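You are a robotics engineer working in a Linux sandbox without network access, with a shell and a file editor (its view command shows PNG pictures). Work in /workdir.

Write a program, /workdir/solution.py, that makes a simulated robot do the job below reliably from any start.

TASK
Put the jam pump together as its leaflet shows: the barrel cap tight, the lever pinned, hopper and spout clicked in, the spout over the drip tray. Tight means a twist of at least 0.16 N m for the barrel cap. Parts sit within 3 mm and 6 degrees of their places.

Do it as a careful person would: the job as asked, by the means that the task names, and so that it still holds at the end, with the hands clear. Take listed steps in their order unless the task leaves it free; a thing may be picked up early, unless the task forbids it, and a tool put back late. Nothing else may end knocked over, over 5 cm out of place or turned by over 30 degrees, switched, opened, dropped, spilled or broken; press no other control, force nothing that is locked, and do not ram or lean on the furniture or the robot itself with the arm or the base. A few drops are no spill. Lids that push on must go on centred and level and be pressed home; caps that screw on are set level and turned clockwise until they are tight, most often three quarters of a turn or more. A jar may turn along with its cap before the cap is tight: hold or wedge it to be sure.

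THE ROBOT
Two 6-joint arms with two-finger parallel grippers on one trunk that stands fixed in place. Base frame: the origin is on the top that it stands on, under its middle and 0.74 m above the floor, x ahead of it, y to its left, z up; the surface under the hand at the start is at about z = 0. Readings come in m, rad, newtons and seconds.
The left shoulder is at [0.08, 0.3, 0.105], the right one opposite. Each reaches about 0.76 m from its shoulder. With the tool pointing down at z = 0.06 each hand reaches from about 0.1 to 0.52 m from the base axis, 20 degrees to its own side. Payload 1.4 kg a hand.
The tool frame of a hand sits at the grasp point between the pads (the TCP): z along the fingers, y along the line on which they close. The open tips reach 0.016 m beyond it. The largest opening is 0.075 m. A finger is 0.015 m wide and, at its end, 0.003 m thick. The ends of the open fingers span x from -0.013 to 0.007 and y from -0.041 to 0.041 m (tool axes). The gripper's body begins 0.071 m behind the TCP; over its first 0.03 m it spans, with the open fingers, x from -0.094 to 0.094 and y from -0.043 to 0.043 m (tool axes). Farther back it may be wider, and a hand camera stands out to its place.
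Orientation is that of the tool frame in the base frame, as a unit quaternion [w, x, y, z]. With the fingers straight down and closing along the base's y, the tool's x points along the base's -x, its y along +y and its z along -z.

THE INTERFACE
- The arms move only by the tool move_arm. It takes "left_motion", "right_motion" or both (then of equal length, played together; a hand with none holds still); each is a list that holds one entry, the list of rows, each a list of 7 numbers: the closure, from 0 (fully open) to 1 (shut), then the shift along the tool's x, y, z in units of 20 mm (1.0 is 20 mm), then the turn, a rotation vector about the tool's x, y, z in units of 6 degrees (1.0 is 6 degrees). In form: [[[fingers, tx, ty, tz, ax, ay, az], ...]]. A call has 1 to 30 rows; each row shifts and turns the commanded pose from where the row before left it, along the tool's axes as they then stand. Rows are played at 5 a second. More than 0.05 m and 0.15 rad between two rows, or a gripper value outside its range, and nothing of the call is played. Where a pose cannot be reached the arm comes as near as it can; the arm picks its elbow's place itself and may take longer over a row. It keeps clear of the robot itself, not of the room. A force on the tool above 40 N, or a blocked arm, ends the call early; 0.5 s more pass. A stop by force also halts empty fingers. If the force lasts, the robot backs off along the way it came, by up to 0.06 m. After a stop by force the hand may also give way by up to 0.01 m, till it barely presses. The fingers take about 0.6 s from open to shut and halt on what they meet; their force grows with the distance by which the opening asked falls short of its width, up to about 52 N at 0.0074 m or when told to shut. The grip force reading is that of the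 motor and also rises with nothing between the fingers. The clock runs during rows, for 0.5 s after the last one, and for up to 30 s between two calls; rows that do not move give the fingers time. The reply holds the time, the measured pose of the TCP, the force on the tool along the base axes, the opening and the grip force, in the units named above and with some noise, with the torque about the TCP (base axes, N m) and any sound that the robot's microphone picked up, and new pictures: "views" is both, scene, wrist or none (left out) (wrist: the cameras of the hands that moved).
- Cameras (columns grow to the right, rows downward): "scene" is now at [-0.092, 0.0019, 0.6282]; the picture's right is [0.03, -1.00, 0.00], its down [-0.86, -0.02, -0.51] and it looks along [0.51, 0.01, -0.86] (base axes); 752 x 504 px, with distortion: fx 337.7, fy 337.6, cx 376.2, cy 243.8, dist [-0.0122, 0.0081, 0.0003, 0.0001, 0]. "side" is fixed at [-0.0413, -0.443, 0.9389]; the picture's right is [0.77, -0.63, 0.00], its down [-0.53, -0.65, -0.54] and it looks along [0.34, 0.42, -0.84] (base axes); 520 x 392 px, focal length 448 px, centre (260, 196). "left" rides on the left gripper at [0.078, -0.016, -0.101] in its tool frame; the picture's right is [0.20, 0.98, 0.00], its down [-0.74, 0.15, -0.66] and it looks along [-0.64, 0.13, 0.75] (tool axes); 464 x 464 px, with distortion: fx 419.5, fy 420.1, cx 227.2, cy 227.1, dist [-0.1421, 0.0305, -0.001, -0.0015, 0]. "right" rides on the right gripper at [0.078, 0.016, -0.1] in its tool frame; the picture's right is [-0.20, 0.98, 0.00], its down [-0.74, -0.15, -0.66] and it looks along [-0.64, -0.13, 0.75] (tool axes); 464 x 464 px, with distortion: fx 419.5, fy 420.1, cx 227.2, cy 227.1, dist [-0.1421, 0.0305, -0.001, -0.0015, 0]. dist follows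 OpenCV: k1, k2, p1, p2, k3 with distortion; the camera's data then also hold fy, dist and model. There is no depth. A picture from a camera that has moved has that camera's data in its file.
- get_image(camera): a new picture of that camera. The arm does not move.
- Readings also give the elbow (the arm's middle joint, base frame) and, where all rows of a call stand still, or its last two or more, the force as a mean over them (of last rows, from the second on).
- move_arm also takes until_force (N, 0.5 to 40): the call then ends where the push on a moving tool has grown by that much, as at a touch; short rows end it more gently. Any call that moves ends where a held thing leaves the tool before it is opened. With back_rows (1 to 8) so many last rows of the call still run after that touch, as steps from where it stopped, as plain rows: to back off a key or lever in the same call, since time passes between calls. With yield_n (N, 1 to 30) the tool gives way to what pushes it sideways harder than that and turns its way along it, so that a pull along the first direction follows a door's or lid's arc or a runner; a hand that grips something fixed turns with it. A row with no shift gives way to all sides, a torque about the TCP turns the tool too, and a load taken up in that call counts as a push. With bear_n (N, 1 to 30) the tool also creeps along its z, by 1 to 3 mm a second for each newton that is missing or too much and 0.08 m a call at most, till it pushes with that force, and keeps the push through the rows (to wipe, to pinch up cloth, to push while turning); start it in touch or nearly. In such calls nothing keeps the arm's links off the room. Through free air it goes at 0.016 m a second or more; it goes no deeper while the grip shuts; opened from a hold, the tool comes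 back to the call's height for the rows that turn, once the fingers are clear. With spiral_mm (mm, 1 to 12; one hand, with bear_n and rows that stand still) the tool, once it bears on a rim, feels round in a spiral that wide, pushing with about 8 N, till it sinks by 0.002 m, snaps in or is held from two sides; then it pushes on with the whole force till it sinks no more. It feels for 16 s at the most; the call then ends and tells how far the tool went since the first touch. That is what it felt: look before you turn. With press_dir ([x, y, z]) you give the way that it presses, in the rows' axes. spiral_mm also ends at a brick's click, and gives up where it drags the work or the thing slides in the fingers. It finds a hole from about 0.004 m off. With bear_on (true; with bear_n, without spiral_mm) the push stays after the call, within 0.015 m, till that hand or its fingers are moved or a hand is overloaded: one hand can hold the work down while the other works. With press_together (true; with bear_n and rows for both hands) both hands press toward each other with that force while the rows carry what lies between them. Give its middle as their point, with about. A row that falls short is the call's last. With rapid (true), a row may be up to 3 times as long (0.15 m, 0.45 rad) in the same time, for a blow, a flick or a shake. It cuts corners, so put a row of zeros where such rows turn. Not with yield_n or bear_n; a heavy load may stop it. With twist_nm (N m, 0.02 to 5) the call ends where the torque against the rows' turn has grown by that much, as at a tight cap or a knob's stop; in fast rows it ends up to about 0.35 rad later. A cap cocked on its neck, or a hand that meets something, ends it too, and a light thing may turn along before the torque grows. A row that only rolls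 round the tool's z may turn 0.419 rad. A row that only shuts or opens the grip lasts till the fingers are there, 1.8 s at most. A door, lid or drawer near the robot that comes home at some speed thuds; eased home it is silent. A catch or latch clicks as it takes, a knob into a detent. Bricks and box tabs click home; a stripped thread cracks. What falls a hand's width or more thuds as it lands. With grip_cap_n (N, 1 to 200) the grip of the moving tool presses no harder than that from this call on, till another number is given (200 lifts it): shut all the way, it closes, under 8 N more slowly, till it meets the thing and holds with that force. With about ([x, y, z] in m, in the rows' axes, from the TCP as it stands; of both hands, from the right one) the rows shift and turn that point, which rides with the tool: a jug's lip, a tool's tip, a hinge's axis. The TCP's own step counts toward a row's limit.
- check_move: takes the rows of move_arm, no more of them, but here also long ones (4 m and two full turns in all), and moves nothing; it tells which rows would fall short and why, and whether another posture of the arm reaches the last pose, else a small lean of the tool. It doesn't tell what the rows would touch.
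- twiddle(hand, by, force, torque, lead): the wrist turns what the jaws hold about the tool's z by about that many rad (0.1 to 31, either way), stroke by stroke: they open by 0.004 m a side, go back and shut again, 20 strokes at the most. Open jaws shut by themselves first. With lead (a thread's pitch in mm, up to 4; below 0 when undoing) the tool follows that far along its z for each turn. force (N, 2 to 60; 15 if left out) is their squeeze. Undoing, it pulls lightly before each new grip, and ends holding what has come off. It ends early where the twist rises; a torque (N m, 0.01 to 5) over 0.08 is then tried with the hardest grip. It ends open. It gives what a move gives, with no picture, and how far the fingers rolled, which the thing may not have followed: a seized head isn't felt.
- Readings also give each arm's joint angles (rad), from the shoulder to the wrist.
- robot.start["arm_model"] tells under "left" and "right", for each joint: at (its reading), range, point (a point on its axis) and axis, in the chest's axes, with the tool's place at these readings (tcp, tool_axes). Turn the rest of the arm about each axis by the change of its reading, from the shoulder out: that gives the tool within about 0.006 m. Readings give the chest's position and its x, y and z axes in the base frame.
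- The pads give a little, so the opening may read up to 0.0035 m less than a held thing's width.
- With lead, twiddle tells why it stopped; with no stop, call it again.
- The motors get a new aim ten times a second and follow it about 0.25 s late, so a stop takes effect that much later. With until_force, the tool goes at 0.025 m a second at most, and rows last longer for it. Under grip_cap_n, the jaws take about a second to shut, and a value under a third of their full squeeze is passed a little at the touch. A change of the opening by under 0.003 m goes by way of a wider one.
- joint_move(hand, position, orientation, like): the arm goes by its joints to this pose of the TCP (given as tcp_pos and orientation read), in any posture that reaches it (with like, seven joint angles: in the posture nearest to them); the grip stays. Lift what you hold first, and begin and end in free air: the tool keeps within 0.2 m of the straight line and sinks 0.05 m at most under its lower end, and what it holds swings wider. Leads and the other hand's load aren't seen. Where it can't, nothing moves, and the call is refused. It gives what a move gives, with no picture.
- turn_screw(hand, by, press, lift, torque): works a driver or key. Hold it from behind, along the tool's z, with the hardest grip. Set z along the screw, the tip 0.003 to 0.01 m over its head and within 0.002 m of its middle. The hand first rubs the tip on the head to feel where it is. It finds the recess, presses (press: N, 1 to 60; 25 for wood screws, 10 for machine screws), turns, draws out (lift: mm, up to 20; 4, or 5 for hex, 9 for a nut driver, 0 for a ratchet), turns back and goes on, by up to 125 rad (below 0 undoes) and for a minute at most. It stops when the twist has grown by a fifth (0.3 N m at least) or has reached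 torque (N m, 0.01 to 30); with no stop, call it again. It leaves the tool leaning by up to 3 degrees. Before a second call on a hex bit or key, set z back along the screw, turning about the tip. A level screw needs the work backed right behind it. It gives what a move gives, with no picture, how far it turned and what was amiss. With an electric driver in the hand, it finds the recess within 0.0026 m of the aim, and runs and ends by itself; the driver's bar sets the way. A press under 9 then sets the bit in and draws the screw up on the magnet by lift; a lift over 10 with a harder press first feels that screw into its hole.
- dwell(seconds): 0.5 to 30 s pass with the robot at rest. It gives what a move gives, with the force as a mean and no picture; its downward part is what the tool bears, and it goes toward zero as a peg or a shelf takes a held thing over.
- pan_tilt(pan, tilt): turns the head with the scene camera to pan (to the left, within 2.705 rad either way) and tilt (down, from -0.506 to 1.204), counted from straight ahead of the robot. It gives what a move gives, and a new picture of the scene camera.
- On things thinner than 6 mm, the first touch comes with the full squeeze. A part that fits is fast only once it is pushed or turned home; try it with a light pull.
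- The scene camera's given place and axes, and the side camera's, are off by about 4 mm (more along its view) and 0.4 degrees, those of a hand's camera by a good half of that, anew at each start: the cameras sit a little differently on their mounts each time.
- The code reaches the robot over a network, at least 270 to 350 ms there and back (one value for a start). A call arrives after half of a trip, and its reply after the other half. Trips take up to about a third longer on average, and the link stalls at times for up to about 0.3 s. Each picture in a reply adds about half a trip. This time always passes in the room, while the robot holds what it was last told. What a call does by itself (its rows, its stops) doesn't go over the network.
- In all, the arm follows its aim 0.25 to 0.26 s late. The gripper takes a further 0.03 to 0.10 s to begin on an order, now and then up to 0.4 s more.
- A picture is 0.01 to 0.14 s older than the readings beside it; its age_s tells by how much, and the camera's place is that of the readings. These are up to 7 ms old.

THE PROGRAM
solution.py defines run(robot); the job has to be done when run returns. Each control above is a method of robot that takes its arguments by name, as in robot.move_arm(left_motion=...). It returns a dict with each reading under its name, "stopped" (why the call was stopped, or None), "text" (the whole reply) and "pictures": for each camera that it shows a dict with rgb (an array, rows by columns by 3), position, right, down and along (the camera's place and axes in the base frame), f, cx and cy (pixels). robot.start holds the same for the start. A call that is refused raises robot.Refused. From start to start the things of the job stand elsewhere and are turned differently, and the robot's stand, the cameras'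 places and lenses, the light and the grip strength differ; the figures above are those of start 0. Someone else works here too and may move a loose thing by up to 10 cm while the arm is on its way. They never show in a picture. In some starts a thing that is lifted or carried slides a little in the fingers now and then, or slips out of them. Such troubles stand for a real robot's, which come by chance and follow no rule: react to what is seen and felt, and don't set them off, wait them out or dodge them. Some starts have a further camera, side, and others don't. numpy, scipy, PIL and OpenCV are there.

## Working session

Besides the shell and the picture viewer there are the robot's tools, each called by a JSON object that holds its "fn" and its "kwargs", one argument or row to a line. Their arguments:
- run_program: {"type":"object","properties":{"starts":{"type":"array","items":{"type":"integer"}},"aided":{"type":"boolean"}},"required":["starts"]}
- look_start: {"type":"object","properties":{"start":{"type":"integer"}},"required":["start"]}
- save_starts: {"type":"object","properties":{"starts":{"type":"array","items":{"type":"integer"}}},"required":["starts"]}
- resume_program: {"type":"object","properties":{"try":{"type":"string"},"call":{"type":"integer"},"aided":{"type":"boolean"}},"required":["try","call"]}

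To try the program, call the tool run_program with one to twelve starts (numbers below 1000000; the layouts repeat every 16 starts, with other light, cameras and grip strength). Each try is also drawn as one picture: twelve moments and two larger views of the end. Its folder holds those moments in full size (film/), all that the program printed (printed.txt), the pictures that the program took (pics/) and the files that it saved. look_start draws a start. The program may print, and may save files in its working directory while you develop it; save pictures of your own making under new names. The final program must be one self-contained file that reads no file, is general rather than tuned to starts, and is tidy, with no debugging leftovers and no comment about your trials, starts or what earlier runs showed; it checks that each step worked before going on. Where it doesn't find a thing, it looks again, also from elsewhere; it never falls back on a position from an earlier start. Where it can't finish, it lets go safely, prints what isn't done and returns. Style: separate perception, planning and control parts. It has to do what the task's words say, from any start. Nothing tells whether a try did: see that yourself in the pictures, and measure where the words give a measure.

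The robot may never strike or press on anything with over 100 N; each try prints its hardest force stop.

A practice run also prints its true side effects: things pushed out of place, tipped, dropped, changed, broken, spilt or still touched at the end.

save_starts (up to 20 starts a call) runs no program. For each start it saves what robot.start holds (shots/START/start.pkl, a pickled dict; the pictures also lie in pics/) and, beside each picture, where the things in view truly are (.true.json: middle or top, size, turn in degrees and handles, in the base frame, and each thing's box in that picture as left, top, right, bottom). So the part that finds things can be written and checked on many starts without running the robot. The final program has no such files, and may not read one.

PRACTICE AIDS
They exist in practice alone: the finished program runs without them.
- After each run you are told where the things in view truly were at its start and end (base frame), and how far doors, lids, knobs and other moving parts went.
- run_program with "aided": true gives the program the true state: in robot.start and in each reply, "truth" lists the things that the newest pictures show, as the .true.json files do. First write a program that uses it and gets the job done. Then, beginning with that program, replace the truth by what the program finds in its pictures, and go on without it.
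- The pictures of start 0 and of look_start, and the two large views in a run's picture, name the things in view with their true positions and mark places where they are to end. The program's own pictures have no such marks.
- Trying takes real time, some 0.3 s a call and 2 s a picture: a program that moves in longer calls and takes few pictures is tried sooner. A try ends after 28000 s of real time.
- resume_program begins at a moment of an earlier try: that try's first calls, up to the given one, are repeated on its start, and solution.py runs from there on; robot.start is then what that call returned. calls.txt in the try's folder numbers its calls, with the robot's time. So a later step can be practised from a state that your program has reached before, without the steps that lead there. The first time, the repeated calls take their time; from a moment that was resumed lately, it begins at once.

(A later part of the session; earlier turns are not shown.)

```bash
cd /workdir && ls -la . src dev && cat build.sh && wc -l src/*
```

```text
.:
total 108
drwxr-xr-x  9 agent agent  4096 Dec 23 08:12 .
drwxr-xr-x 22 root  root   4096 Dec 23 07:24 ..
-rwxr-xr-x  1 agent agent    52 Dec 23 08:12 build.sh
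drwxr-xr-x  2 agent agent  4096 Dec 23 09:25 dev
-rw-r--r--  1 agent agent 46078 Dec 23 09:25 lib.py
drwxr-xr-x  2 agent agent  4096 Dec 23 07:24 pics
drwxr-xr-x 10 agent agent  4096 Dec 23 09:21 runs
drwxr-xr-x 18 agent agent  4096 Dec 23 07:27 shots
-rw-r--r--  1 agent agent  7373 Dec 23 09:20 solution.py
drwxr-xr-x  2 agent agent  4096 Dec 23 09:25 src
drwxr-xr-x  3 agent agent  4096 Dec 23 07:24 start0
drwxr-xr-x  2 agent agent  4096 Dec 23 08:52 tmp
-rw-r--r--  1 agent agent  2433 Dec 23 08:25 tools.py

dev:
total 84
drwxr-xr-x 2 agent agent 4096 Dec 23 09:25 .
drwxr-xr-x 9 agent agent 4096 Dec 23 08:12 ..
-rw-r--r-- 1 agent agent  952 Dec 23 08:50 b2.py
-rw-r--r-- 1 agent agent 1230 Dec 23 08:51 b3.py
-rw-r--r-- 1 agent agent 3059 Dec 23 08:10 ba0.py
-rw-r--r-- 1 agent agent 6479 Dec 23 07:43 base0.py
-rw-r--r-- 1 agent agent 6389 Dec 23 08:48 bundle.py
-rw-r--r-- 1 agent agent 4282 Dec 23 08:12 fitbase.py
-rw-r--r-- 1 agent agent 3297 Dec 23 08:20 fitbase2.py
-rw-r--r-- 1 agent agent 3092 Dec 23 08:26 fitfinger.py
-rw-r--r-- 1 agent agent  718 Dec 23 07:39 kin0.py
-rw-r--r-- 1 agent agent 2955 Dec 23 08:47 kin2.py
-rw-r--r-- 1 agent agent 2375 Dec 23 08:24 kincal.py
-rw-r--r-- 1 agent agent 7495 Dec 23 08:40 models.py
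-rw-r--r-- 1 agent agent 1913 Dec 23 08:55 selfcol.py
-rw-r--r-- 1 agent agent 1100 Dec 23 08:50 show.py
-rw-r--r-- 1 agent agent 1313 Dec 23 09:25 t_ekf.py

src:
total 72
drwxr-xr-x 2 agent agent  4096 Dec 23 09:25 .
drwxr-xr-x 9 agent agent  4096 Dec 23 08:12 ..
-rw-r--r-- 1 agent agent   241 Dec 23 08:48 00_header.py
-rw-r--r-- 1 agent agent  6695 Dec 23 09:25 10_geometry.py
-rw-r--r-- 1 agent agent  8546 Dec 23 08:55 20_shapes.py
-rw-r--r-- 1 agent agent  5487 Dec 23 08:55 22_parts.py
-rw-r--r-- 1 agent agent  3459 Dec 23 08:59 24_body.py
-rw-r--r-- 1 agent agent 10059 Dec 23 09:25 30_edges.py
-rw-r--r-- 1 agent agent  6767 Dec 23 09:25 32_belief.py
-rw-r--r-- 1 agent agent  4824 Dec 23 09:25 34_tracking.py
#!/bin/bash
cd /workdir; cat src/[0-9]*.py > lib.py
   11 src/00_header.py
  195 src/10_geometry.py
  168 src/20_shapes.py
  150 src/22_parts.py
   75 src/24_body.py
  190 src/30_edges.py
  146 src/32_belief.py
   99 src/34_tracking.py
 1034 total
```

```bash
cd /workdir && cat src/00_header.py src/10_geometry.py src/20_shapes.py
```

```text
"""Assembles the jam pump as its leaflet shows."""
import functools
import itertools
import math

import cv2
import numpy as np
from scipy import ndimage
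from scipy.optimize import least_squares
from scipy.spatial.transform import Rotation

# ======================================================================================
# Geometry: rigid transforms and the arms' kinematics
# ======================================================================================

MM = 1e-3
DEG = math.pi / 180
EX, EY, EZ = np.eye(3)
HANDS = ("left", "right")
SIDE = {"left": -1.0, "right": 1.0}
OTHER = {"left": "right", "right": "left"}


def unit(v):
    return np.asarray(v, float) / np.linalg.norm(v)


def wrap(angle):
    return (angle + math.pi) % (2 * math.pi) - math.pi


def skew(v):
    return np.array([[0, -v[2], v[1]], [v[2], 0, -v[0]], [-v[1], v[0], 0.0]])


def rot(vector):
    return cv2.Rodrigues(np.asarray(vector, float))[0]


def rotvec(matrix):
    return Rotation.from_matrix(matrix[:3, :3]).as_rotvec()


def rot_between(a, b):
    """The smallest rotation that takes direction a to direction b."""
    axis = np.cross(a, b)
    return rot(axis / (np.linalg.norm(axis) + 1e-12) * math.atan2(np.linalg.norm(axis), np.dot(a, b)))


def pose(position=(0, 0, 0), rotation=None):
    out = np.eye(4)
    out[:3, 3] = position
    if rotation is not None:
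        out[:3, :3] = rotation
    return out


def flat_pose(x, y, yaw, z=0.0):
    return pose((x, y, z), rot(EZ * yaw))


def turn(axis, angle):
    return pose(rotation=rot(np.asarray(axis, float) * angle))


def inv(frame):
    return pose(-frame[:3, :3].T @ frame[:3, 3], frame[:3, :3].T)


def apply(frame, points):
    return np.asarray(points, float) @ frame[:3, :3].T + frame[:3, 3]


def yaw_of(frame):
    return math.atan2(frame[1, 0], frame[0, 0])


def tilt_of(frame):
    return math.acos(np.clip(frame[2, 2], -1, 1))


def exp6(delta):
    return pose(delta[:3], rot(delta[3:]))


def log6(frame):
    return np.r_[frame[:3, 3], rotvec(frame)]


def adjoint(frame):
    """Carries a small motion from the frame's own axes to those that the frame is given in."""
    out = np.zeros((6, 6))
    out[:3, :3] = out[3:, 3:] = frame[:3, :3]
    out[:3, 3:] = skew(frame[:3, 3]) @ frame[:3, :3]
    return out


def spread(shift, angle):
    """Covariance of a pose from its standard deviations in mm and degrees."""
    return np.diag(np.r_[np.ones(3) * shift * MM, np.ones(3) * angle * DEG] ** 2)


def blend(a, b, share):
    return pose(a[:3, 3] + share * (b[:3, 3] - a[:3, 3]), a[:3, :3] @ rot(share * rotvec(inv(a) @ b)))


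def gap(a, b):
    """Distance and angle between two poses."""
    return np.linalg.norm(a[:3, 3] - b[:3, 3]), np.linalg.norm(rotvec(inv(a) @ b))


def shifted(frame, offset):
    return pose(frame[:3, 3] + offset, frame[:3, :3])


UPPER_ARM, FOREARM, FOREARM_BEND, WRIST_LINK = 0.264, math.hypot(0.06, 0.245), math.atan2(0.06, 0.245), 0.074
WRIST_TO_TCP = np.array([0.044, 0.0, 0.1663])
JOINT_LOW = np.array([-2.583, -1.536, 0.035, -1.536, -1.536, -2.059])
JOINT_HIGH = np.array([3.019, 2.059, 3.054, 1.536, 1.536, 2.059])


def arm_root(hand):
    return np.array([0.06, -0.3 * SIDE[hand], 0.0])


def _axis_rotations(axis, angles):
    i, j = (axis + 1) % 3, (axis + 2) % 3
    out = np.zeros(np.shape(angles) + (3, 3))
    out[..., axis, axis] = 1
    out[..., i, i] = out[..., j, j] = np.cos(angles)
    out[..., j, i] = np.sin(angles)
    out[..., i, j] = -out[..., j, i]
    return out


def link_frames(hand, q):
    """Frames (..., 7, 4, 4) at the six joints and at the TCP, for joint angles (..., 6)."""
    q, s = np.asarray(q, float), SIDE[hand]
    chain = ((arm_root(hand), 2, s * q[..., 0]), ((0.02, 0, 0.105), 1, q[..., 1]), ((0, 0, UPPER_ARM), 1, q[..., 2]),
             ((-0.06, 0, 0.245), 1, q[..., 3]), ((0, 0, WRIST_LINK), 0, s * q[..., 4]), ((0, 0, 0), 2, s * q[..., 5]),
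             (WRIST_TO_TCP, 2, 0 * q[..., 5]))
    out = np.zeros(q.shape[:-1] + (7, 4, 4))
    out[..., 3, 3] = 1
    rotation, position = np.eye(3), np.zeros(3)
    for k, (offset, axis, angle) in enumerate(chain):
        position = position + rotation @ np.asarray(offset, float)
        rotation = rotation @ _axis_rotations(axis, angle)
        out[..., k, :3, :3], out[..., k, :3, 3] = rotation, position
    return out


def forward(hand, q):
    return link_frames(hand, q)[..., 6, :, :]


def inverse(hand, tool):
    """Joint angles (..., 6) for tool poses (..., 4, 4); NaN where the arm is too short."""
    s, rotation = SIDE[hand], tool[..., :3, :3]
    wrist = tool[..., :3, 3] - rotation @ WRIST_TO_TCP - arm_root(hand)
    swing = np.arctan2(wrist[..., 1], wrist[..., 0])
    m = _axis_rotations(2, -swing) @ rotation
    pitch = (np.arctan2(m[..., 0, 2], m[..., 2, 2]) + 0.5) % (2 * math.pi) - 0.5
    out = np.hypot(wrist[..., 0], wrist[..., 1]) - 0.02 - WRIST_LINK * np.sin(pitch)
    up = wrist[..., 2] - 0.105 - WRIST_LINK * np.cos(pitch)
    cosine = (out ** 2 + up ** 2 - UPPER_ARM ** 2 - FOREARM ** 2) / (2 * UPPER_ARM * FOREARM)
    bend = np.where(np.abs(cosine) <= 1, np.arccos(np.clip(cosine, -1, 1)), np.nan)
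    lean = np.arctan2(out, up) - np.arctan2(FOREARM * np.sin(bend), UPPER_ARM + FOREARM * np.cos(bend))
    elbow = bend + FOREARM_BEND
    return np.stack([s * swing, lean, elbow, pitch - lean - elbow, s * np.arcsin(np.clip(-m[..., 1, 2], -1, 1)),
                     s * np.arctan2(m[..., 1, 0], m[..., 1, 1])], -1)


def joint_margin(q):
    """How far the joints are from their ends, in rad; a nearly straight elbow counts as an end."""
    room = np.minimum(q - JOINT_LOW, JOINT_HIGH - q)
    room[..., 2] = np.minimum(room[..., 2], 0.5 * (q[..., 2] - FOREARM_BEND - 0.15))
    return np.nan_to_num(room.min(-1), nan=-1.0)



STIFFNESS = np.array([80.0, 80.0, 80.0, 10.0, 10.0, 10.0])
LINK_MASSES = ((1, (0, 0, 0.13), 1.5), (2, (-0.05, 0, 0.13), 1.0), (3, (-0.03, 0, 0.04), 0.45),
               (4, (0, 0, 0.01), 0.37), (5, (0, 0, 0.07), 0.7))


def joint_axes(hand, frames):
    s = SIDE[hand]
    return np.stack([sign * frames[..., k, :3, axis]
                     for k, (axis, sign) in enumerate(((2, s), (1, 1), (1, 1), (1, 1), (0, s), (2, s)))], -2)


def arm_jacobian(hand, frames, point):
    """Velocity of a point that rides with the tool, and the tool's rate of turn, for each joint."""
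    axes = joint_axes(hand, frames)
    return np.r_[np.cross(axes, point - frames[:6, :3, 3]).T, axes.T]


def gravity_torques(hand, frames):
    axes, torques = joint_axes(hand, frames), np.zeros(frames.shape[:-3] + (6,))
    for link, centre, mass in LINK_MASSES:
        where = frames[..., link, :3, :3] @ np.array(centre) + frames[..., link, :3, 3]
        lever, axis = where[..., None, :] - frames[..., :link + 1, :3, 3], axes[..., :link + 1, :]
        torques[..., :link + 1] += 9.81 * mass * (axis[..., 1] * lever[..., 0] - axis[..., 0] * lever[..., 1])
    return torques


# ======================================================================================
# Shapes: edges that a camera can see and solids that hide them (written in mm)
# ======================================================================================

class Shape:
    """A rigid thing as sampled edges, round outlines, and the boxes and cylinders that fill it.

    The first `opaque` solids (all, if that is None) block the view.
    """

    def __init__(self, spacing=2.0):
        self.spacing = spacing
        self.points, self.tangents = np.zeros((0, 3)), np.zeros((0, 3))
        self.limbs, self.spheres, self.solids = [], [], []
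        self.opaque = None

    def _edge(self, points, tangents):
        self.points = np.r_[self.points, np.asarray(points) * MM]
        self.tangents = np.r_[self.tangents, tangents]

    def _count(self, length):
        return max(2, int(length / self.spacing + 0.37))

    def line(self, a, b, trim=0.0):
        a, b = np.array(a, float), np.array(b, float)
        along = unit(b - a)
        a, b = a + trim * along, b - trim * along
        n = self._count(np.linalg.norm(b - a))
        self._edge(a + np.outer((np.arange(n) + 0.5) / n, b - a), np.tile(along, (n, 1)))

    def rectangle(self, x0, x1, y0, y1, z, trim=0.0):
        corners = [(x0, y0, z), (x1, y0, z), (x1, y1, z), (x0, y1, z)]
        for k in range(4):
            self.line(corners[k - 1], corners[k], trim)

    def circle(self, centre, radius, axis=EZ, arc=(0.0, 2 * math.pi)):
        n = max(4, self._count(radius * (arc[1] - arc[0])))
        angle = arc[0] + (np.arange(n) + 0.5) / n * (arc[1] - arc[0])
        frame = rot_between(EZ, axis)
        outward = np.c_[np.cos(angle), np.sin(angle), 0 * angle] @ frame.T
        self._edge(np.asarray(centre) + radius * outward, np.cross(axis, outward))

    def limb(self, a, b, radius_a, radius_b=None):
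        """The outline of a cylinder or cone from a to b."""
        a, b = np.array(a, float), np.array(b, float)
        radius_b = radius_a if radius_b is None else radius_b
        self.limbs.append((a * MM, b * MM, radius_a * MM, radius_b * MM, self._count(np.linalg.norm(b - a))))

    def sphere(self, centre, radius):
        self.spheres.append((np.array(centre) * MM, radius * MM))

    def box(self, x0, x1, y0, y1, z0, z1):
        low, high = np.array([x0, y0, z0]) * MM, np.array([x1, y1, z1]) * MM
        self.solids.append((False, pose((low + high) / 2), (high - low) / 2))

    def cylinder(self, a, b, radius):
        a, b = np.array(a, float) * MM, np.array(b, float) * MM
        half = np.array([radius * MM, radius * MM, np.linalg.norm(b - a) / 2])
        self.solids.append((True, pose((a + b) / 2, rot_between(EZ, unit(b - a))), half))

    def rod(self, a, b, radius):
        self.cylinder(a, b, radius)
        self.limb(a, b, radius)

    def slab(self, x0, x1, y0, y1, z0, z1, radius):
        """A box with rounded edges; its outline depends on where it is seen from."""
        r = radius
        self.box(x0 + r, x1 - r, y0 + r, y1 - r, z0, z1)
        self.box(x0, x1, y0 + r, y1 - r, z0 + r, z1 - r)
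        self.box(x0 + r, x1 - r, y0, y1, z0 + r, z1 - r)
        corners = [(x0 + r, y0 + r), (x1 - r, y0 + r), (x1 - r, y1 - r), (x0 + r, y1 - r)]
        for k in range(4):
            self.limb((*corners[k - 1], z1 - r), (*corners[k], z1 - r), r)
            self.limb((*corners[k], z0 + r), (*corners[k], z1 - r), r)

    def rounded_rectangle(self, a, b, radius, z):
        for k, (x, y) in enumerate(((1, 1), (-1, 1), (-1, -1), (1, -1))):
            self.circle((x * (a - radius), y * (b - radius), z), radius, arc=(k * math.pi / 2, (k + 1) * math.pi / 2))
        for sign in (-1, 1):
            self.line((sign * a, radius - b, z), (sign * a, b - radius, z))
            self.line((radius - a, sign * b, z), (a - radius, sign * b, z))

    def drum(self, x, y, radius, z0, z1, rims=()):
        """An upright cylinder with its outline, and circles given as (radius, height)."""
        self.cylinder((x, y, z0), (x, y, z1), radius)
        self.limb((x, y, z0), (x, y, z1), radius)
        for r, z in rims:
            self.circle((x, y, z), r)

    def _limbs(self):
        """One row for each sample of an outline: start, end, both radii and the share of the way."""
        rows = [np.r_[a, b, ra, rb, (k + 0.5) / n] for a, b, ra, rb, n in self.limbs for k in range(n)]
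        return np.array(rows).reshape(-1, 9)

    def _solids(self):
        is_round, frames, halves = (np.array(column) for column in zip(*self.solids))
        return is_round, frames[:, :3, :3], frames[:, None, :3, 3], halves[:, None]

    def cloud(self):
        """Points on the surface, about a centimetre apart."""
        points = np.concatenate([self.edges_from(eye)[0] for eye in (EX, EY, EX + EY, EX - EY)])
        return points[np.unique(np.rint(points / 0.009), axis=0, return_index=True)[1]]

    def bounds(self):
        _, axes, middles, halves = self._solids
        reach = halves @ np.abs(axes).transpose(0, 2, 1)
        return (middles - reach).min((0, 1)), (middles + reach).max((0, 1))

    def distance(self, points):
        """How far each point is from the nearest solid; negative inside."""
        is_round, axes, middles, halves = self._solids
        local = np.abs((points - middles) @ axes)
        local[is_round, :, 0] = np.hypot(local[is_round, :, 0], local[is_round, :, 1])
        local[is_round, :, 1] = 0
        beyond = local - halves
        inside = np.minimum(np.maximum(np.maximum(beyond[..., 0], beyond[..., 1]), beyond[..., 2]), 0)
        outside = np.maximum(beyond, 0)
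        return (np.sqrt(np.einsum("kni,kni->kn", outside, outside)) + inside).min(0)

    def edges_from(self, eye):
        """Edge points and their tangents, with the outlines as they are seen from eye."""
        points, tangents = [self.points], [self.tangents]
        a, b, ra, rb, share = np.split(self._limbs, (3, 6, 7, 8), axis=1)
        length = np.linalg.norm(b - a, axis=1, keepdims=True)
        axis = (b - a) / length
        along = ((eye - a) * axis).sum(1, keepdims=True)
        across = eye - a - axis * along
        reach = np.linalg.norm(across, axis=1, keepdims=True) + 1e-9
        cosine = (ra + (rb - ra) / length * along) / reach
        seen = np.abs(cosine[:, 0]) < 1
        aside = np.sqrt(np.maximum(1 - cosine ** 2, 0)) * np.cross(axis, across)
        for sign in (-1, 1):
            outward = (cosine * across + sign * aside) / reach
            start, run = a + ra * outward, b - a + (rb - ra) * outward
            points.append((start + share * run)[seen])
            tangents.append((run / np.linalg.norm(run, axis=1, keepdims=True))[seen])
        for centre, radius in self.spheres:
            sight = unit(eye - centre)
            angle = np.arange(32) * math.pi / 16
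            outward = np.c_[np.cos(angle), np.sin(angle), 0 * angle] @ rot_between(EZ, sight).T
            lean = radius / np.linalg.norm(eye - centre)
            points.append(centre + radius * (math.sqrt(1 - lean ** 2) * outward + lean * sight))
            tangents.append(np.cross(sight, outward))
        return np.concatenate(points), np.concatenate(tangents)

    def hides(self, points, eye, grow):
        """Which points have one of the solids, grown by that much, between them and the eye."""
        if not self.solids:
            return np.zeros(len(points), bool)
        is_round, axes, middles, halves = (column[:self.opaque] for column in self._solids)
        start, ray = (points - middles) @ axes, (eye - points) @ axes + 1e-10
        halves = np.maximum(halves + grow, 0.1 * MM)
        first, second = (-halves - start) / ray, (halves - start) / ray
        near, far = np.minimum(first, second), np.maximum(first, second)
        enter = np.maximum(np.maximum(near[..., 0], near[..., 1]), np.maximum(near[..., 2], 0))
        leave = np.minimum(np.minimum(far[..., 0], far[..., 1]), np.minimum(far[..., 2], 1))
        (x, y), (dx, dy) = start[is_round].transpose(2, 0, 1)[:2], ray[is_round].transpose(2, 0, 1)[:2]
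        a, b = dx * dx + dy * dy, dx * x + dy * y
        root = np.sqrt(np.maximum(b * b - a * (x * x + y * y - halves[is_round, :, 0] ** 2), 0))
        enter[is_round] = np.maximum(enter[is_round], (-b - root) / a)
        leave[is_round] = np.minimum(leave[is_round], (-b + root) / a)
        return (enter < leave).any(0)
```

```bash
cd /workdir && cat src/22_parts.py src/24_body.py src/30_edges.py
```

```text
# ======================================================================================
# The pump's parts. Each frame lies on the table under its part; the base's x points to its back.
# ======================================================================================

NECK, BARREL, SOCKET, HINGE, TRAY_BAY = (54.3, 52.3), (5.3, -52.1), (-9.9, 14.2), (80.7, -52.1), (-63.3, 13.1)
HINGE_HEIGHT = 148.4


def base_shape():
    s = Shape(2.5)
    s.slab(-98, 83.3, -98, 98, 0, 10, 4)
    s.slab(-24.7, 91.3, -87.9, 87.9, 10, 59, 1.5)
    s.rectangle(-94.1, -32.5, -38.8, 65, 16, trim=1)
    s.rectangle(-92.1, -34.5, -36.8, 63, 16, trim=1)
    s.spacing = 2.0
    s.drum(*NECK, 27, 59, 76.1, rims=[(27, 76.1), (27, 59)])
    s.drum(*NECK, 22.9, 76.1, 91.7, rims=[(22.9, 91.7), (17.6, 91.0)])
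    s.drum(*BARREL, 19.2, 59, 109.3, rims=[(18, 111.2), (15.2, 111.2), (19.2, 59)])
    s.drum(*SOCKET, 13, 59, 73.9, rims=[(12.8, 73.9), (8.7, 73.9), (13, 59)])
    front, back, right, left, floor, top = 68.9, 96.0, -65.8, -38.3, 139.4, 164.5
    s.box(front, back, right, left, 59, floor)
    s.line((front, right, floor), (front, left, floor))
    s.line((front, right, 59), (front, left, 59))
    for y, inward in ((right, 1), (left, -1)):
        s.box(front, back, *sorted((y, y + 7.2 * inward)), floor, top)
        s.line((front, y, 59), (front, y, top))
        s.line((back, y, 59), (back, y, top))
        s.line((front, y + 7.2 * inward, floor), (front, y + 7.2 * inward, top - 3))
        s.line((front, y, top), (back, y, top))
        s.line((front, y + 4.8 * inward, top), (back, y + 4.8 * inward, top))
        s.line((front, y, 59), (back - 5, y, 59))
        s.circle((HINGE[0], y, HINGE_HEIGHT), 4.3, EY)
    return s


def tray_shape():
    s = Shape(2.0)
    s.rounded_rectangle(26.2, 48.2, 6.7, 17)
    s.rounded_rectangle(25.0, 47.0, 5.5, 17)
    s.rounded_rectangle(25.4, 47.5, 6.7, 0)
    s.box(-25.2, 25.2, -47.2, 47.2, 0, 16.5)
    return s


def ball_shape():
    s = Shape()
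    s.sphere((0, 0, 8), 8)
    s.cylinder((0, 0, 2.5), (0, 0, 13.5), 5.5)
    return s


def cage_shape():
    s = Shape(1.2)
    s.drum(0, 0, 17.4, 0, 6.5, rims=[(17.4, 6.5), (17.4, 1.5)])
    s.drum(0, 0, 5.9, 6.5, 29, rims=[(5.4, 30)])
    return s


def piston_shape():
    s = Shape(1.2)
    s.drum(0, 0, 12.9, 1, 14.7, rims=[(12.9, 14.7), (12.8, 1.1), (13, 6.1), (13, 8.4)])
    s.drum(0, 0, 4.95, 14.7, 79, rims=[(3.9, 80)])
    return s


def cap_shape():
    s = Shape(1.5)
    s.drum(0, 0, 24.7, 0, 14, rims=[(24.7, 0)])
    s.drum(0, 0, 23.9, 14, 18, rims=[(23.9, 18), (5.3, 18)])
    return s


def lever_shape():
    """Its origin is under the hole; the handle points along -x."""
    s = Shape(2.0)
    s.box(-101.4, 9.8, -5.85, 5.85, 0, 17.7)
    s.rectangle(-101.4, 9.8, -5.85, 5.85, 17.7, trim=0.5)
    for y in (-5.85, 5.85):
        s.line((-101.4, y, 0.2), (9.8, y, 0.2))
        s.line((9.8, y, 0), (9.8, y, 17.7))
        s.circle((0, y, 9), 4.5, EY)
    s.rod((-150, 0, 9), (-102, 0, 9), 8.8)
    s.circle((-152.5, 0, 9), 7.4, EX)
    s.circle((-101.4, 0, 9), 8.8, EX)
    return s


def pin_shape():
    """Its origin is under the head's inner face; the shaft points along y."""
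    s = Shape(1.2)
    corners = [(10.9 * math.cos(k * math.pi / 3), 9.5 + 10.9 * math.sin(k * math.pi / 3)) for k in range(6)]
    for k, (x, z) in enumerate(corners):
        s.line((x, -21, z), (x, 0, z), trim=1.5)
        for y in (-21, 0):
            s.line((x, y, z), (corners[k - 1][0], y, corners[k - 1][1]), trim=1)
    s.cylinder((0, -21, 9.5), (0, 0, 9.5), 9.8)
    s.rod((0, 0, 9.5), (0, 29.5, 9.5), 3.9)
    s.limb((0, 29.5, 9.5), (0, 33.1, 9.5), 3.9, 2.3)
    s.circle((0, 33.1, 9.5), 2.3, EY)
    return s


def spout_shape():
    """Its origin is under the stem; the tube points along -x."""
    s = Shape(1.5)
    s.drum(0, 0, 10.9, 14.4, 40, rims=[(10, 41), (10.9, 14.4)])
    s.drum(0, 0, 6.8, 0, 14.4, rims=[(6.8, 0)])
    s.rod((-11, 0, 32), (-46, 0, 32), 3.7)
    s.limb((-46, 0, 32), (-62, 0, 29), 3.5, 2.4)
    s.cylinder((-46, 0, 32), (-62, 0, 29), 2.5)
    return s


def hopper_shape():
    s = Shape(2.0)
    s.drum(0, 0, 26.8, 0, 19.5, rims=[(26.8, 0), (26.8, 19.5), (23.1, 19.5)])
    s.opaque = 1
    s.limb((0, 0, 19.5), (0, 0, 64), 27.6, 46.1)
    s.drum(0, 0, 46.1, 64, 104, rims=[(47.1, 104), (42.9, 104)])
    s.cylinder((0, 0, 19.5), (0, 0, 42), 35)
    s.cylinder((0, 0, 42), (0, 0, 64), 44)
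    return s


def lid_shape():
    s = Shape(2.0)
    s.drum(0, 0, 47.6, 7.5, 10.4, rims=[(47.6, 7.7), (47.6, 10.4)])
    s.cylinder((0, 0, 0), (0, 0, 7.5), 41)
    s.spacing = 1.2
    s.drum(0, 0, 6.8, 14, 23.7)
    s.drum(0, 0, 10.7, 23.7, 32.5, rims=[(10.7, 23.7), (10.5, 33)])
    return s


def leaflet_shape():
    """The board on its easel, with the origin under the middle of its lower edge."""
    s = Shape(6.0)
    corners = [(0, -210, 2), (0, 210, 2), (97, 210, 265), (97, -210, 265)]
    for k in range(4):
        s.line(corners[k - 1], corners[k], trim=3)
    s.solids.append((False, pose((0.051, 0, 0.1325), rot(EY * math.atan2(97, 263))), np.array([0.003, 0.21, 0.141])))
    s.box(97, 193, -210, 210, 0, 200)
    return s


SHAPES = {"base": base_shape(), "tray": tray_shape(), "ball": ball_shape(), "cage": cage_shape(),
          "piston": piston_shape(), "cap": cap_shape(), "lever": lever_shape(), "pin": pin_shape(),
          "spout": spout_shape(), "hopper": hopper_shape(), "lid": lid_shape(), "leaflet": leaflet_shape()}


# ======================================================================================
# The robot's body as spheres (written in mm)
# ======================================================================================

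CAMERA_MOUNT = {"left": exp6(np.array([0.0781, -0.0161, -0.1006, -0.5994, -0.4877, 1.304])),
                "right": exp6(np.array([0.0781, 0.0163, -0.0996, -0.514, -0.633, 1.6898]))}
FULL_OPENING = 0.075
FINGER_SLICES = ((16, -7.5, 6.5, 2.1), (0, -19.5, 7.4, 4.3), (-14, -30, 8, 6.3), (-32, -43, 8.5, 13.5),
                 (-52, -60, 9, 21.5), (-62, -68, 9, 25))  # z, back and front x, and thickness at the front


def _chain(link, a, b, radius, count, spreads=0):
    return [(link, *point, radius, spreads) for point in np.linspace(a, b, count)]


def _arm_spheres(hand):
    """Rows of link, centre, radius and the share of the opening by which the sphere moves along y."""
    rows = []
    for sign in (-1, 1):
        for z, back, front, thick in FINGER_SLICES:
            rows += _chain(6, (front - thick / 2, sign * thick / 2, z - (thick / 2 if z > 0 else 0)),
                           (back + thick / 4, sign * thick / 4, z - (thick / 2 if z > 0 else 0)), thick / 2, 3, sign / 2)
        rows += _chain(6, (-10, sign * 22, -66), (-60, sign * 22, -66), 9, 3, sign / 2)
    fingers = len(rows)
    for y in (-33, 0, 33):
        rows += _chain(6, (-8, y, -80), (-78, y, -80), 15, 4)
    rows += _chain(6, (-44, 0, -105), (-44, 0, -180), 32, 4) + _chain(6, (-84, 0, -100), (-84, 0, -100), 19, 1)
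    rows += _chain(6, (0, 0, -118), (60, 12 * SIDE[hand], -120), 11, 4)
    rows += _chain(6, (84, 16 * SIDE[hand], -107), (84, 16 * SIDE[hand], -107), 19, 1)
    hand_end = len(rows)
    rows += _chain(3, (-45, 0, 74), (-75, 0, 74), 35, 2) + _chain(3, (-40, 0, 30), (0, 0, 0), 38, 2)
    rows += _chain(2, (-60, 0, 210), (-60, 0, 100), 33, 4)
    forearm_end = len(rows)
    rows += _chain(2, (-55, 0, 55), (0, 0, 0), 48, 3) + _chain(1, (0, 0, 215), (0, 0, 45), 37, 6)
    rows += _chain(0, (20, 0, 105), (10, 0, 70), 46, 2) + _chain(0, (0, 0, 30), (0, 0, 30), 46, 1)
    rows = np.array(rows)
    return rows[:, 0].astype(int), rows[:, 1:4] * MM, rows[:, 4] * MM, rows[:, 5], (fingers, hand_end, forearm_end)


ARM_SPHERES = {hand: _arm_spheres(hand) for hand in HANDS}
FINGERS_END, HAND_END, FOREARM_END = ARM_SPHERES["left"][4]
SPHERE_RADII = ARM_SPHERES["left"][2]


def hand_spheres(hand, opening):
    """Centres of the gripper's spheres in the tool frame."""
    _, centres, _, spreads, _ = ARM_SPHERES[hand]
    return (centres + np.outer(spreads * opening, EY))[:HAND_END]


def arm_spheres(hand, frames, opening):
    """Centres (..., spheres, 3) for link frames (..., 7, 4, 4)."""
    links, centres, _, spreads, _ = ARM_SPHERES[hand]
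    centres = centres + np.outer(spreads * opening, EY)
    out = np.empty(frames.shape[:-3] + centres.shape)
    for link in np.unique(links):
        frame = frames[..., link, :, :]
        out[..., links == link, :] = centres[links == link] @ frame[..., :3, :3].swapaxes(-1, -2) + frame[..., None, :3, 3]
    return out


def stand_shape():
    """The head's mast and the plates that the arms stand on."""
    s = Shape()
    s.cylinder((0, 0, 0), (0, 0, 75), 47)
    s.cylinder((0, 0, 60), (-140, 0, 560), 24)
    s.cylinder((-130, 0, 540), (-130, 0, 700), 75)
    for y in (-300, 300):
        s.box(22, 100, y - 102, y + 102, 0, 8)
    return s


STAND = stand_shape()


# ======================================================================================
# Perception, part 1: pictures, and fitting shapes to their edges
# ======================================================================================

MAP_BORDER = 110


class Picture:
    """One picture with its lens and the camera's place as the robot reads it."""

    def __init__(self, data, camera=None):
        self.camera = camera
        self.rgb = np.asarray(data["rgb"])[..., :3]
        self.height, self.width = self.rgb.shape[:2]
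        self.focal = np.array([data["f"], data.get("fy", data["f"])])
        self.centre = np.array([data["cx"], data["cy"]])
        self.dist = np.array(data.get("dist", np.zeros(5)), float)
        axes = np.array([data["right"], data["down"], data["along"]]).T
        self.frame = pose(data["position"], Rotation.from_matrix(axes).as_matrix())
        self.blocked = np.zeros(self.rgb.shape[:2], bool)
        self.tone = cv2.GaussianBlur(np.log(self.rgb.astype(np.float32) + 22), (0, 0), 0.7)
        self._edge_maps = None

    def project(self, points):
        """Pixels of points that are given in the camera's axes."""
        depth = np.maximum(points[..., 2], 1e-3)
        x, y = np.clip(points[..., 0] / depth, -1.5, 1.5), np.clip(points[..., 1] / depth, -1.5, 1.5)
        k1, k2, p1, p2, _ = self.dist
        r2 = x * x + y * y
        gain = 1 + r2 * (k1 + k2 * r2)
        return np.stack([x * gain + 2 * p1 * x * y + p2 * (r2 + 2 * x * x),
                         y * gain + p1 * (r2 + 2 * y * y) + 2 * p2 * x * y], -1) * self.focal + self.centre

    def rays(self, pixels):
        """Directions, in the camera's axes, of pixels."""
        matrix = np.array([[self.focal[0], 0, self.centre[0]], [0, self.focal[1], self.centre[1]], [0, 0, 1]])
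        flat = cv2.undistortPoints(np.asarray(pixels, float).reshape(-1, 1, 2), matrix, self.dist)[:, 0]
        return np.c_[flat, np.ones(len(flat))]

    def shows(self, pixels, border=3):
        """Which pixels lie in the picture and are not covered by the hand."""
        size = np.array([self.width, self.height])
        inside = ((pixels >= border) & (pixels <= size - 1 - border)).all(-1)
        index = np.clip(np.rint(pixels).astype(int), 0, size - 1)
        return inside & ~self.blocked[index[..., 1], index[..., 0]]

    def edge_maps(self):
        """Edge strength, from 0 to 1, across each of eight directions, with an empty border."""
        if self._edge_maps is None:
            gx = cv2.Sobel(self.tone, cv2.CV_32F, 1, 0, scale=0.125)
            gy = cv2.Sobel(self.tone, cv2.CV_32F, 0, 1, scale=0.125)
            xx, yy, xy = (gx * gx).mean(2), (gy * gy).mean(2), (gx * gy).mean(2)
            size = strength(np.sqrt(xx + yy)) * ~self.blocked
            maps = []
            for angle in np.arange(8) * math.pi / 8:
                c, s = math.cos(angle), math.sin(angle)
                share = (c * c * xx + 2 * c * s * xy + s * s * yy) / (xx + yy + 1e-9)
                maps.append((size * share ** 3).astype(np.float32))
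            self._edge_maps = np.pad(maps, ((0, 0), (MAP_BORDER, MAP_BORDER), (MAP_BORDER, MAP_BORDER)))
        return self._edge_maps


def strength(gradient):
    return gradient ** 2 / (gradient ** 2 + 0.022 ** 2)


def seen_edges(picture, shape, placed, others=()):
    """The shape's visible edge points, with their pixels and normals, when it is placed so in the camera's axes."""
    back = inv(placed)
    points, tangents = shape.edges_from(back[:3, 3])
    local = apply(placed, points)
    pixels = picture.project(local)
    ahead = picture.project(apply(placed, points + 1e-4 * tangents)) - pixels
    length = np.linalg.norm(ahead, axis=1)
    keep = picture.shows(pixels) & (local[:, 2] > 0.02) & (length * local[:, 2] > 0.2e-4 * picture.focal[0])
    keep[keep] = ~shape.hides(points[keep], back[:3, 3], -0.5 * MM)
    for other, other_placed, grow in others:
        other_back = inv(other_placed)
        keep[keep] = ~other.hides(apply(other_back, local[keep]), other_back[:3, 3], grow)
    normals = np.c_[-ahead[keep, 1], ahead[keep, 0]] / length[keep, None]
    return points[keep], pixels[keep], normals, keep


def nearest_edges(picture, pixels, normals, sigma):
    """For each pixel the offset along its normal to the likeliest edge, and that edge's weight."""
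    steps = np.arange(-math.ceil(5 * sigma) - 3, math.ceil(5 * sigma) + 4) * 0.5
    profile = 0
    for slide in (-1.2, 0.0, 1.2):
        base = pixels + slide * np.c_[normals[:, 1], -normals[:, 0]]
        grid = (base[:, None] + steps[None, :, None] * normals[:, None]).astype(np.float32)
        profile = profile + cv2.remap(picture.tone, grid, None, cv2.INTER_LINEAR, borderMode=cv2.BORDER_REPLICATE)
    slope = np.sqrt(((profile[:, 3:] - profile[:, :-3]) ** 2).mean(2)) / 4.5
    steps = steps[:-3] + 0.75
    before, here, after = slope[:, :-2], slope[:, 1:-1], slope[:, 2:]
    offset = steps[1:-1] + 0.25 * (before - after) / np.minimum(before - 2 * here + after, -1e-9)
    weight = np.where((here >= before) & (here > after), strength(here) * np.exp(-0.5 * (offset / sigma) ** 2), 0)
    best = weight.argmax(1)
    rows = np.arange(len(pixels))
    found = weight[rows, best] > 0
    return np.where(found, offset[rows, best], 0), weight[rows, best]


def edge_jacobian(picture, placed, points, normals):
    """How far each edge pixel moves along its normal for a small motion of the shape in its own axes."""
    local = apply(placed, points)
    pixels = picture.project(local)
    slope = np.stack([((picture.project(local + 1e-5 * axis) - pixels) * normals).sum(1) for axis in np.eye(3)], 1)
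    slope = slope @ placed[:3, :3] / 1e-5
    return np.c_[slope, np.cross(points, slope)]


class Fit:
    """A shape's pose in the camera's axes, what the picture tells about it, and how well the edges agree."""

    def __init__(self, placed, information, support, count):
        self.placed, self.information, self.support, self.count = placed, information, support, count
        self.surprise = 0.0


def refine(picture, shape, start, expected, covariance, others=(), sigmas=(3, 3, 2, 2, 1.4, 1.0, 1.0)):
    """Pulls the shape onto the edges near start, held back by a prior on its pose."""
    placed, prior = start, np.linalg.inv(covariance)
    information, support, count = np.zeros((6, 6)), 0.0, 0
    for sigma in sigmas:
        points, pixels, normals, _ = seen_edges(picture, shape, placed, others)
        count = len(points)
        if count < 8:
            return Fit(placed, np.zeros((6, 6)), 0.0, count)
        offset, weight = nearest_edges(picture, pixels, normals, sigma)
        jacobian = edge_jacobian(picture, placed, points, normals)
        weighted = jacobian.T * weight / (1.0 + count / 150)
        information = weighted @ jacobian
        step = np.linalg.solve(information + prior, weighted @ offset + prior @ log6(inv(placed) @ expected))
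        placed, support = placed @ exp6(step), weight.mean()
    return Fit(placed, information, support, count)


def best_shifts(picture, shape, placed, reach, others=(), count=3):
    """The best (score, pose) when the shape's outline is slid over the picture by up to reach pixels."""
    points, pixels, normals, _ = seen_edges(picture, shape, placed, others)
    if len(points) < 8:
        return []
    pick = np.linspace(0, len(points) - 1, min(len(points), 300)).astype(int)
    maps = picture.edge_maps()
    bins = np.rint(np.arctan2(normals[pick, 1], normals[pick, 0]) * 8 / math.pi).astype(int) % 8
    score = np.zeros((2 * reach + 1, 2 * reach + 1), np.float32)
    for b, (x, y) in zip(bins, np.rint(pixels[pick]).astype(int) + MAP_BORDER - reach):
        score += maps[b, y:y + 2 * reach + 1, x:x + 2 * reach + 1]
    score = cv2.GaussianBlur(score / len(pick), (0, 0), 1.0)
    rows, columns = np.nonzero(score == ndimage.maximum_filter(score, 7))
    middle = apply(placed, points.mean(0))
    pixel, out = picture.project(middle), []
    for k in np.argsort(-score[rows, columns])[:count]:
        ray = picture.rays(pixel + (columns[k] - reach, rows[k] - reach))[0]
        out.append((float(score[rows[k], columns[k]]), shifted(placed, ray * middle[2] - middle)))
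    return out


def start_poses(picture, shape, expected, covariance, others):
    """Poses that cover the ways in which the outline may be deformed, and how far it may be shifted in pixels."""
    points, pixels, _, _ = seen_edges(picture, shape, expected, others)
    if len(points) < 8:
        return [], 0
    root = np.linalg.cholesky(covariance)
    moved = np.array([picture.project(apply(expected @ exp6(column), points)) - pixels for column in root.T])
    slide = moved.mean(1)
    ways, sizes, _ = np.linalg.svd((moved - slide[:, None]).reshape(6, -1) / math.sqrt(len(points)), full_matrices=False)
    counts = np.minimum(np.floor(sizes[:3] / 1.1), (3, 2, 1))
    grid = itertools.product(*(np.arange(-n, n + 1) * 2.6 / (n + 0.5) for n in counts))
    reach = min(MAP_BORDER, int(3.2 * np.linalg.norm(slide, 2)) + 5)
    return [expected @ exp6(root @ ways[:, :3] @ np.array(g)) for g in grid], reach


def locate(picture, shape, expected, covariance, others=()):
    """The best fit of a shape whose pose in the camera's axes is roughly known; None if it is out of view."""
    starts, reach = start_poses(picture, shape, expected, covariance, others)
    if not starts:
        return None
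    found = sorted((hit for start in starts for hit in best_shifts(picture, shape, start, reach, others)),
                   key=lambda hit: -hit[0])
    prior = np.linalg.inv(covariance)
    fits = [refine(picture, shape, start, expected, covariance, others)
            for start in [expected] + [placed for _, placed in found[:3]]]
    most = max(fit.count for fit in fits) + 1
    for fit in fits:
        offset = log6(inv(expected) @ fit.placed)
        fit.surprise = math.sqrt(offset @ prior @ offset)
    return max(fits, key=lambda fit: fit.support * (fit.count / most) ** 0.3 - 0.004 * fit.surprise ** 2)
```

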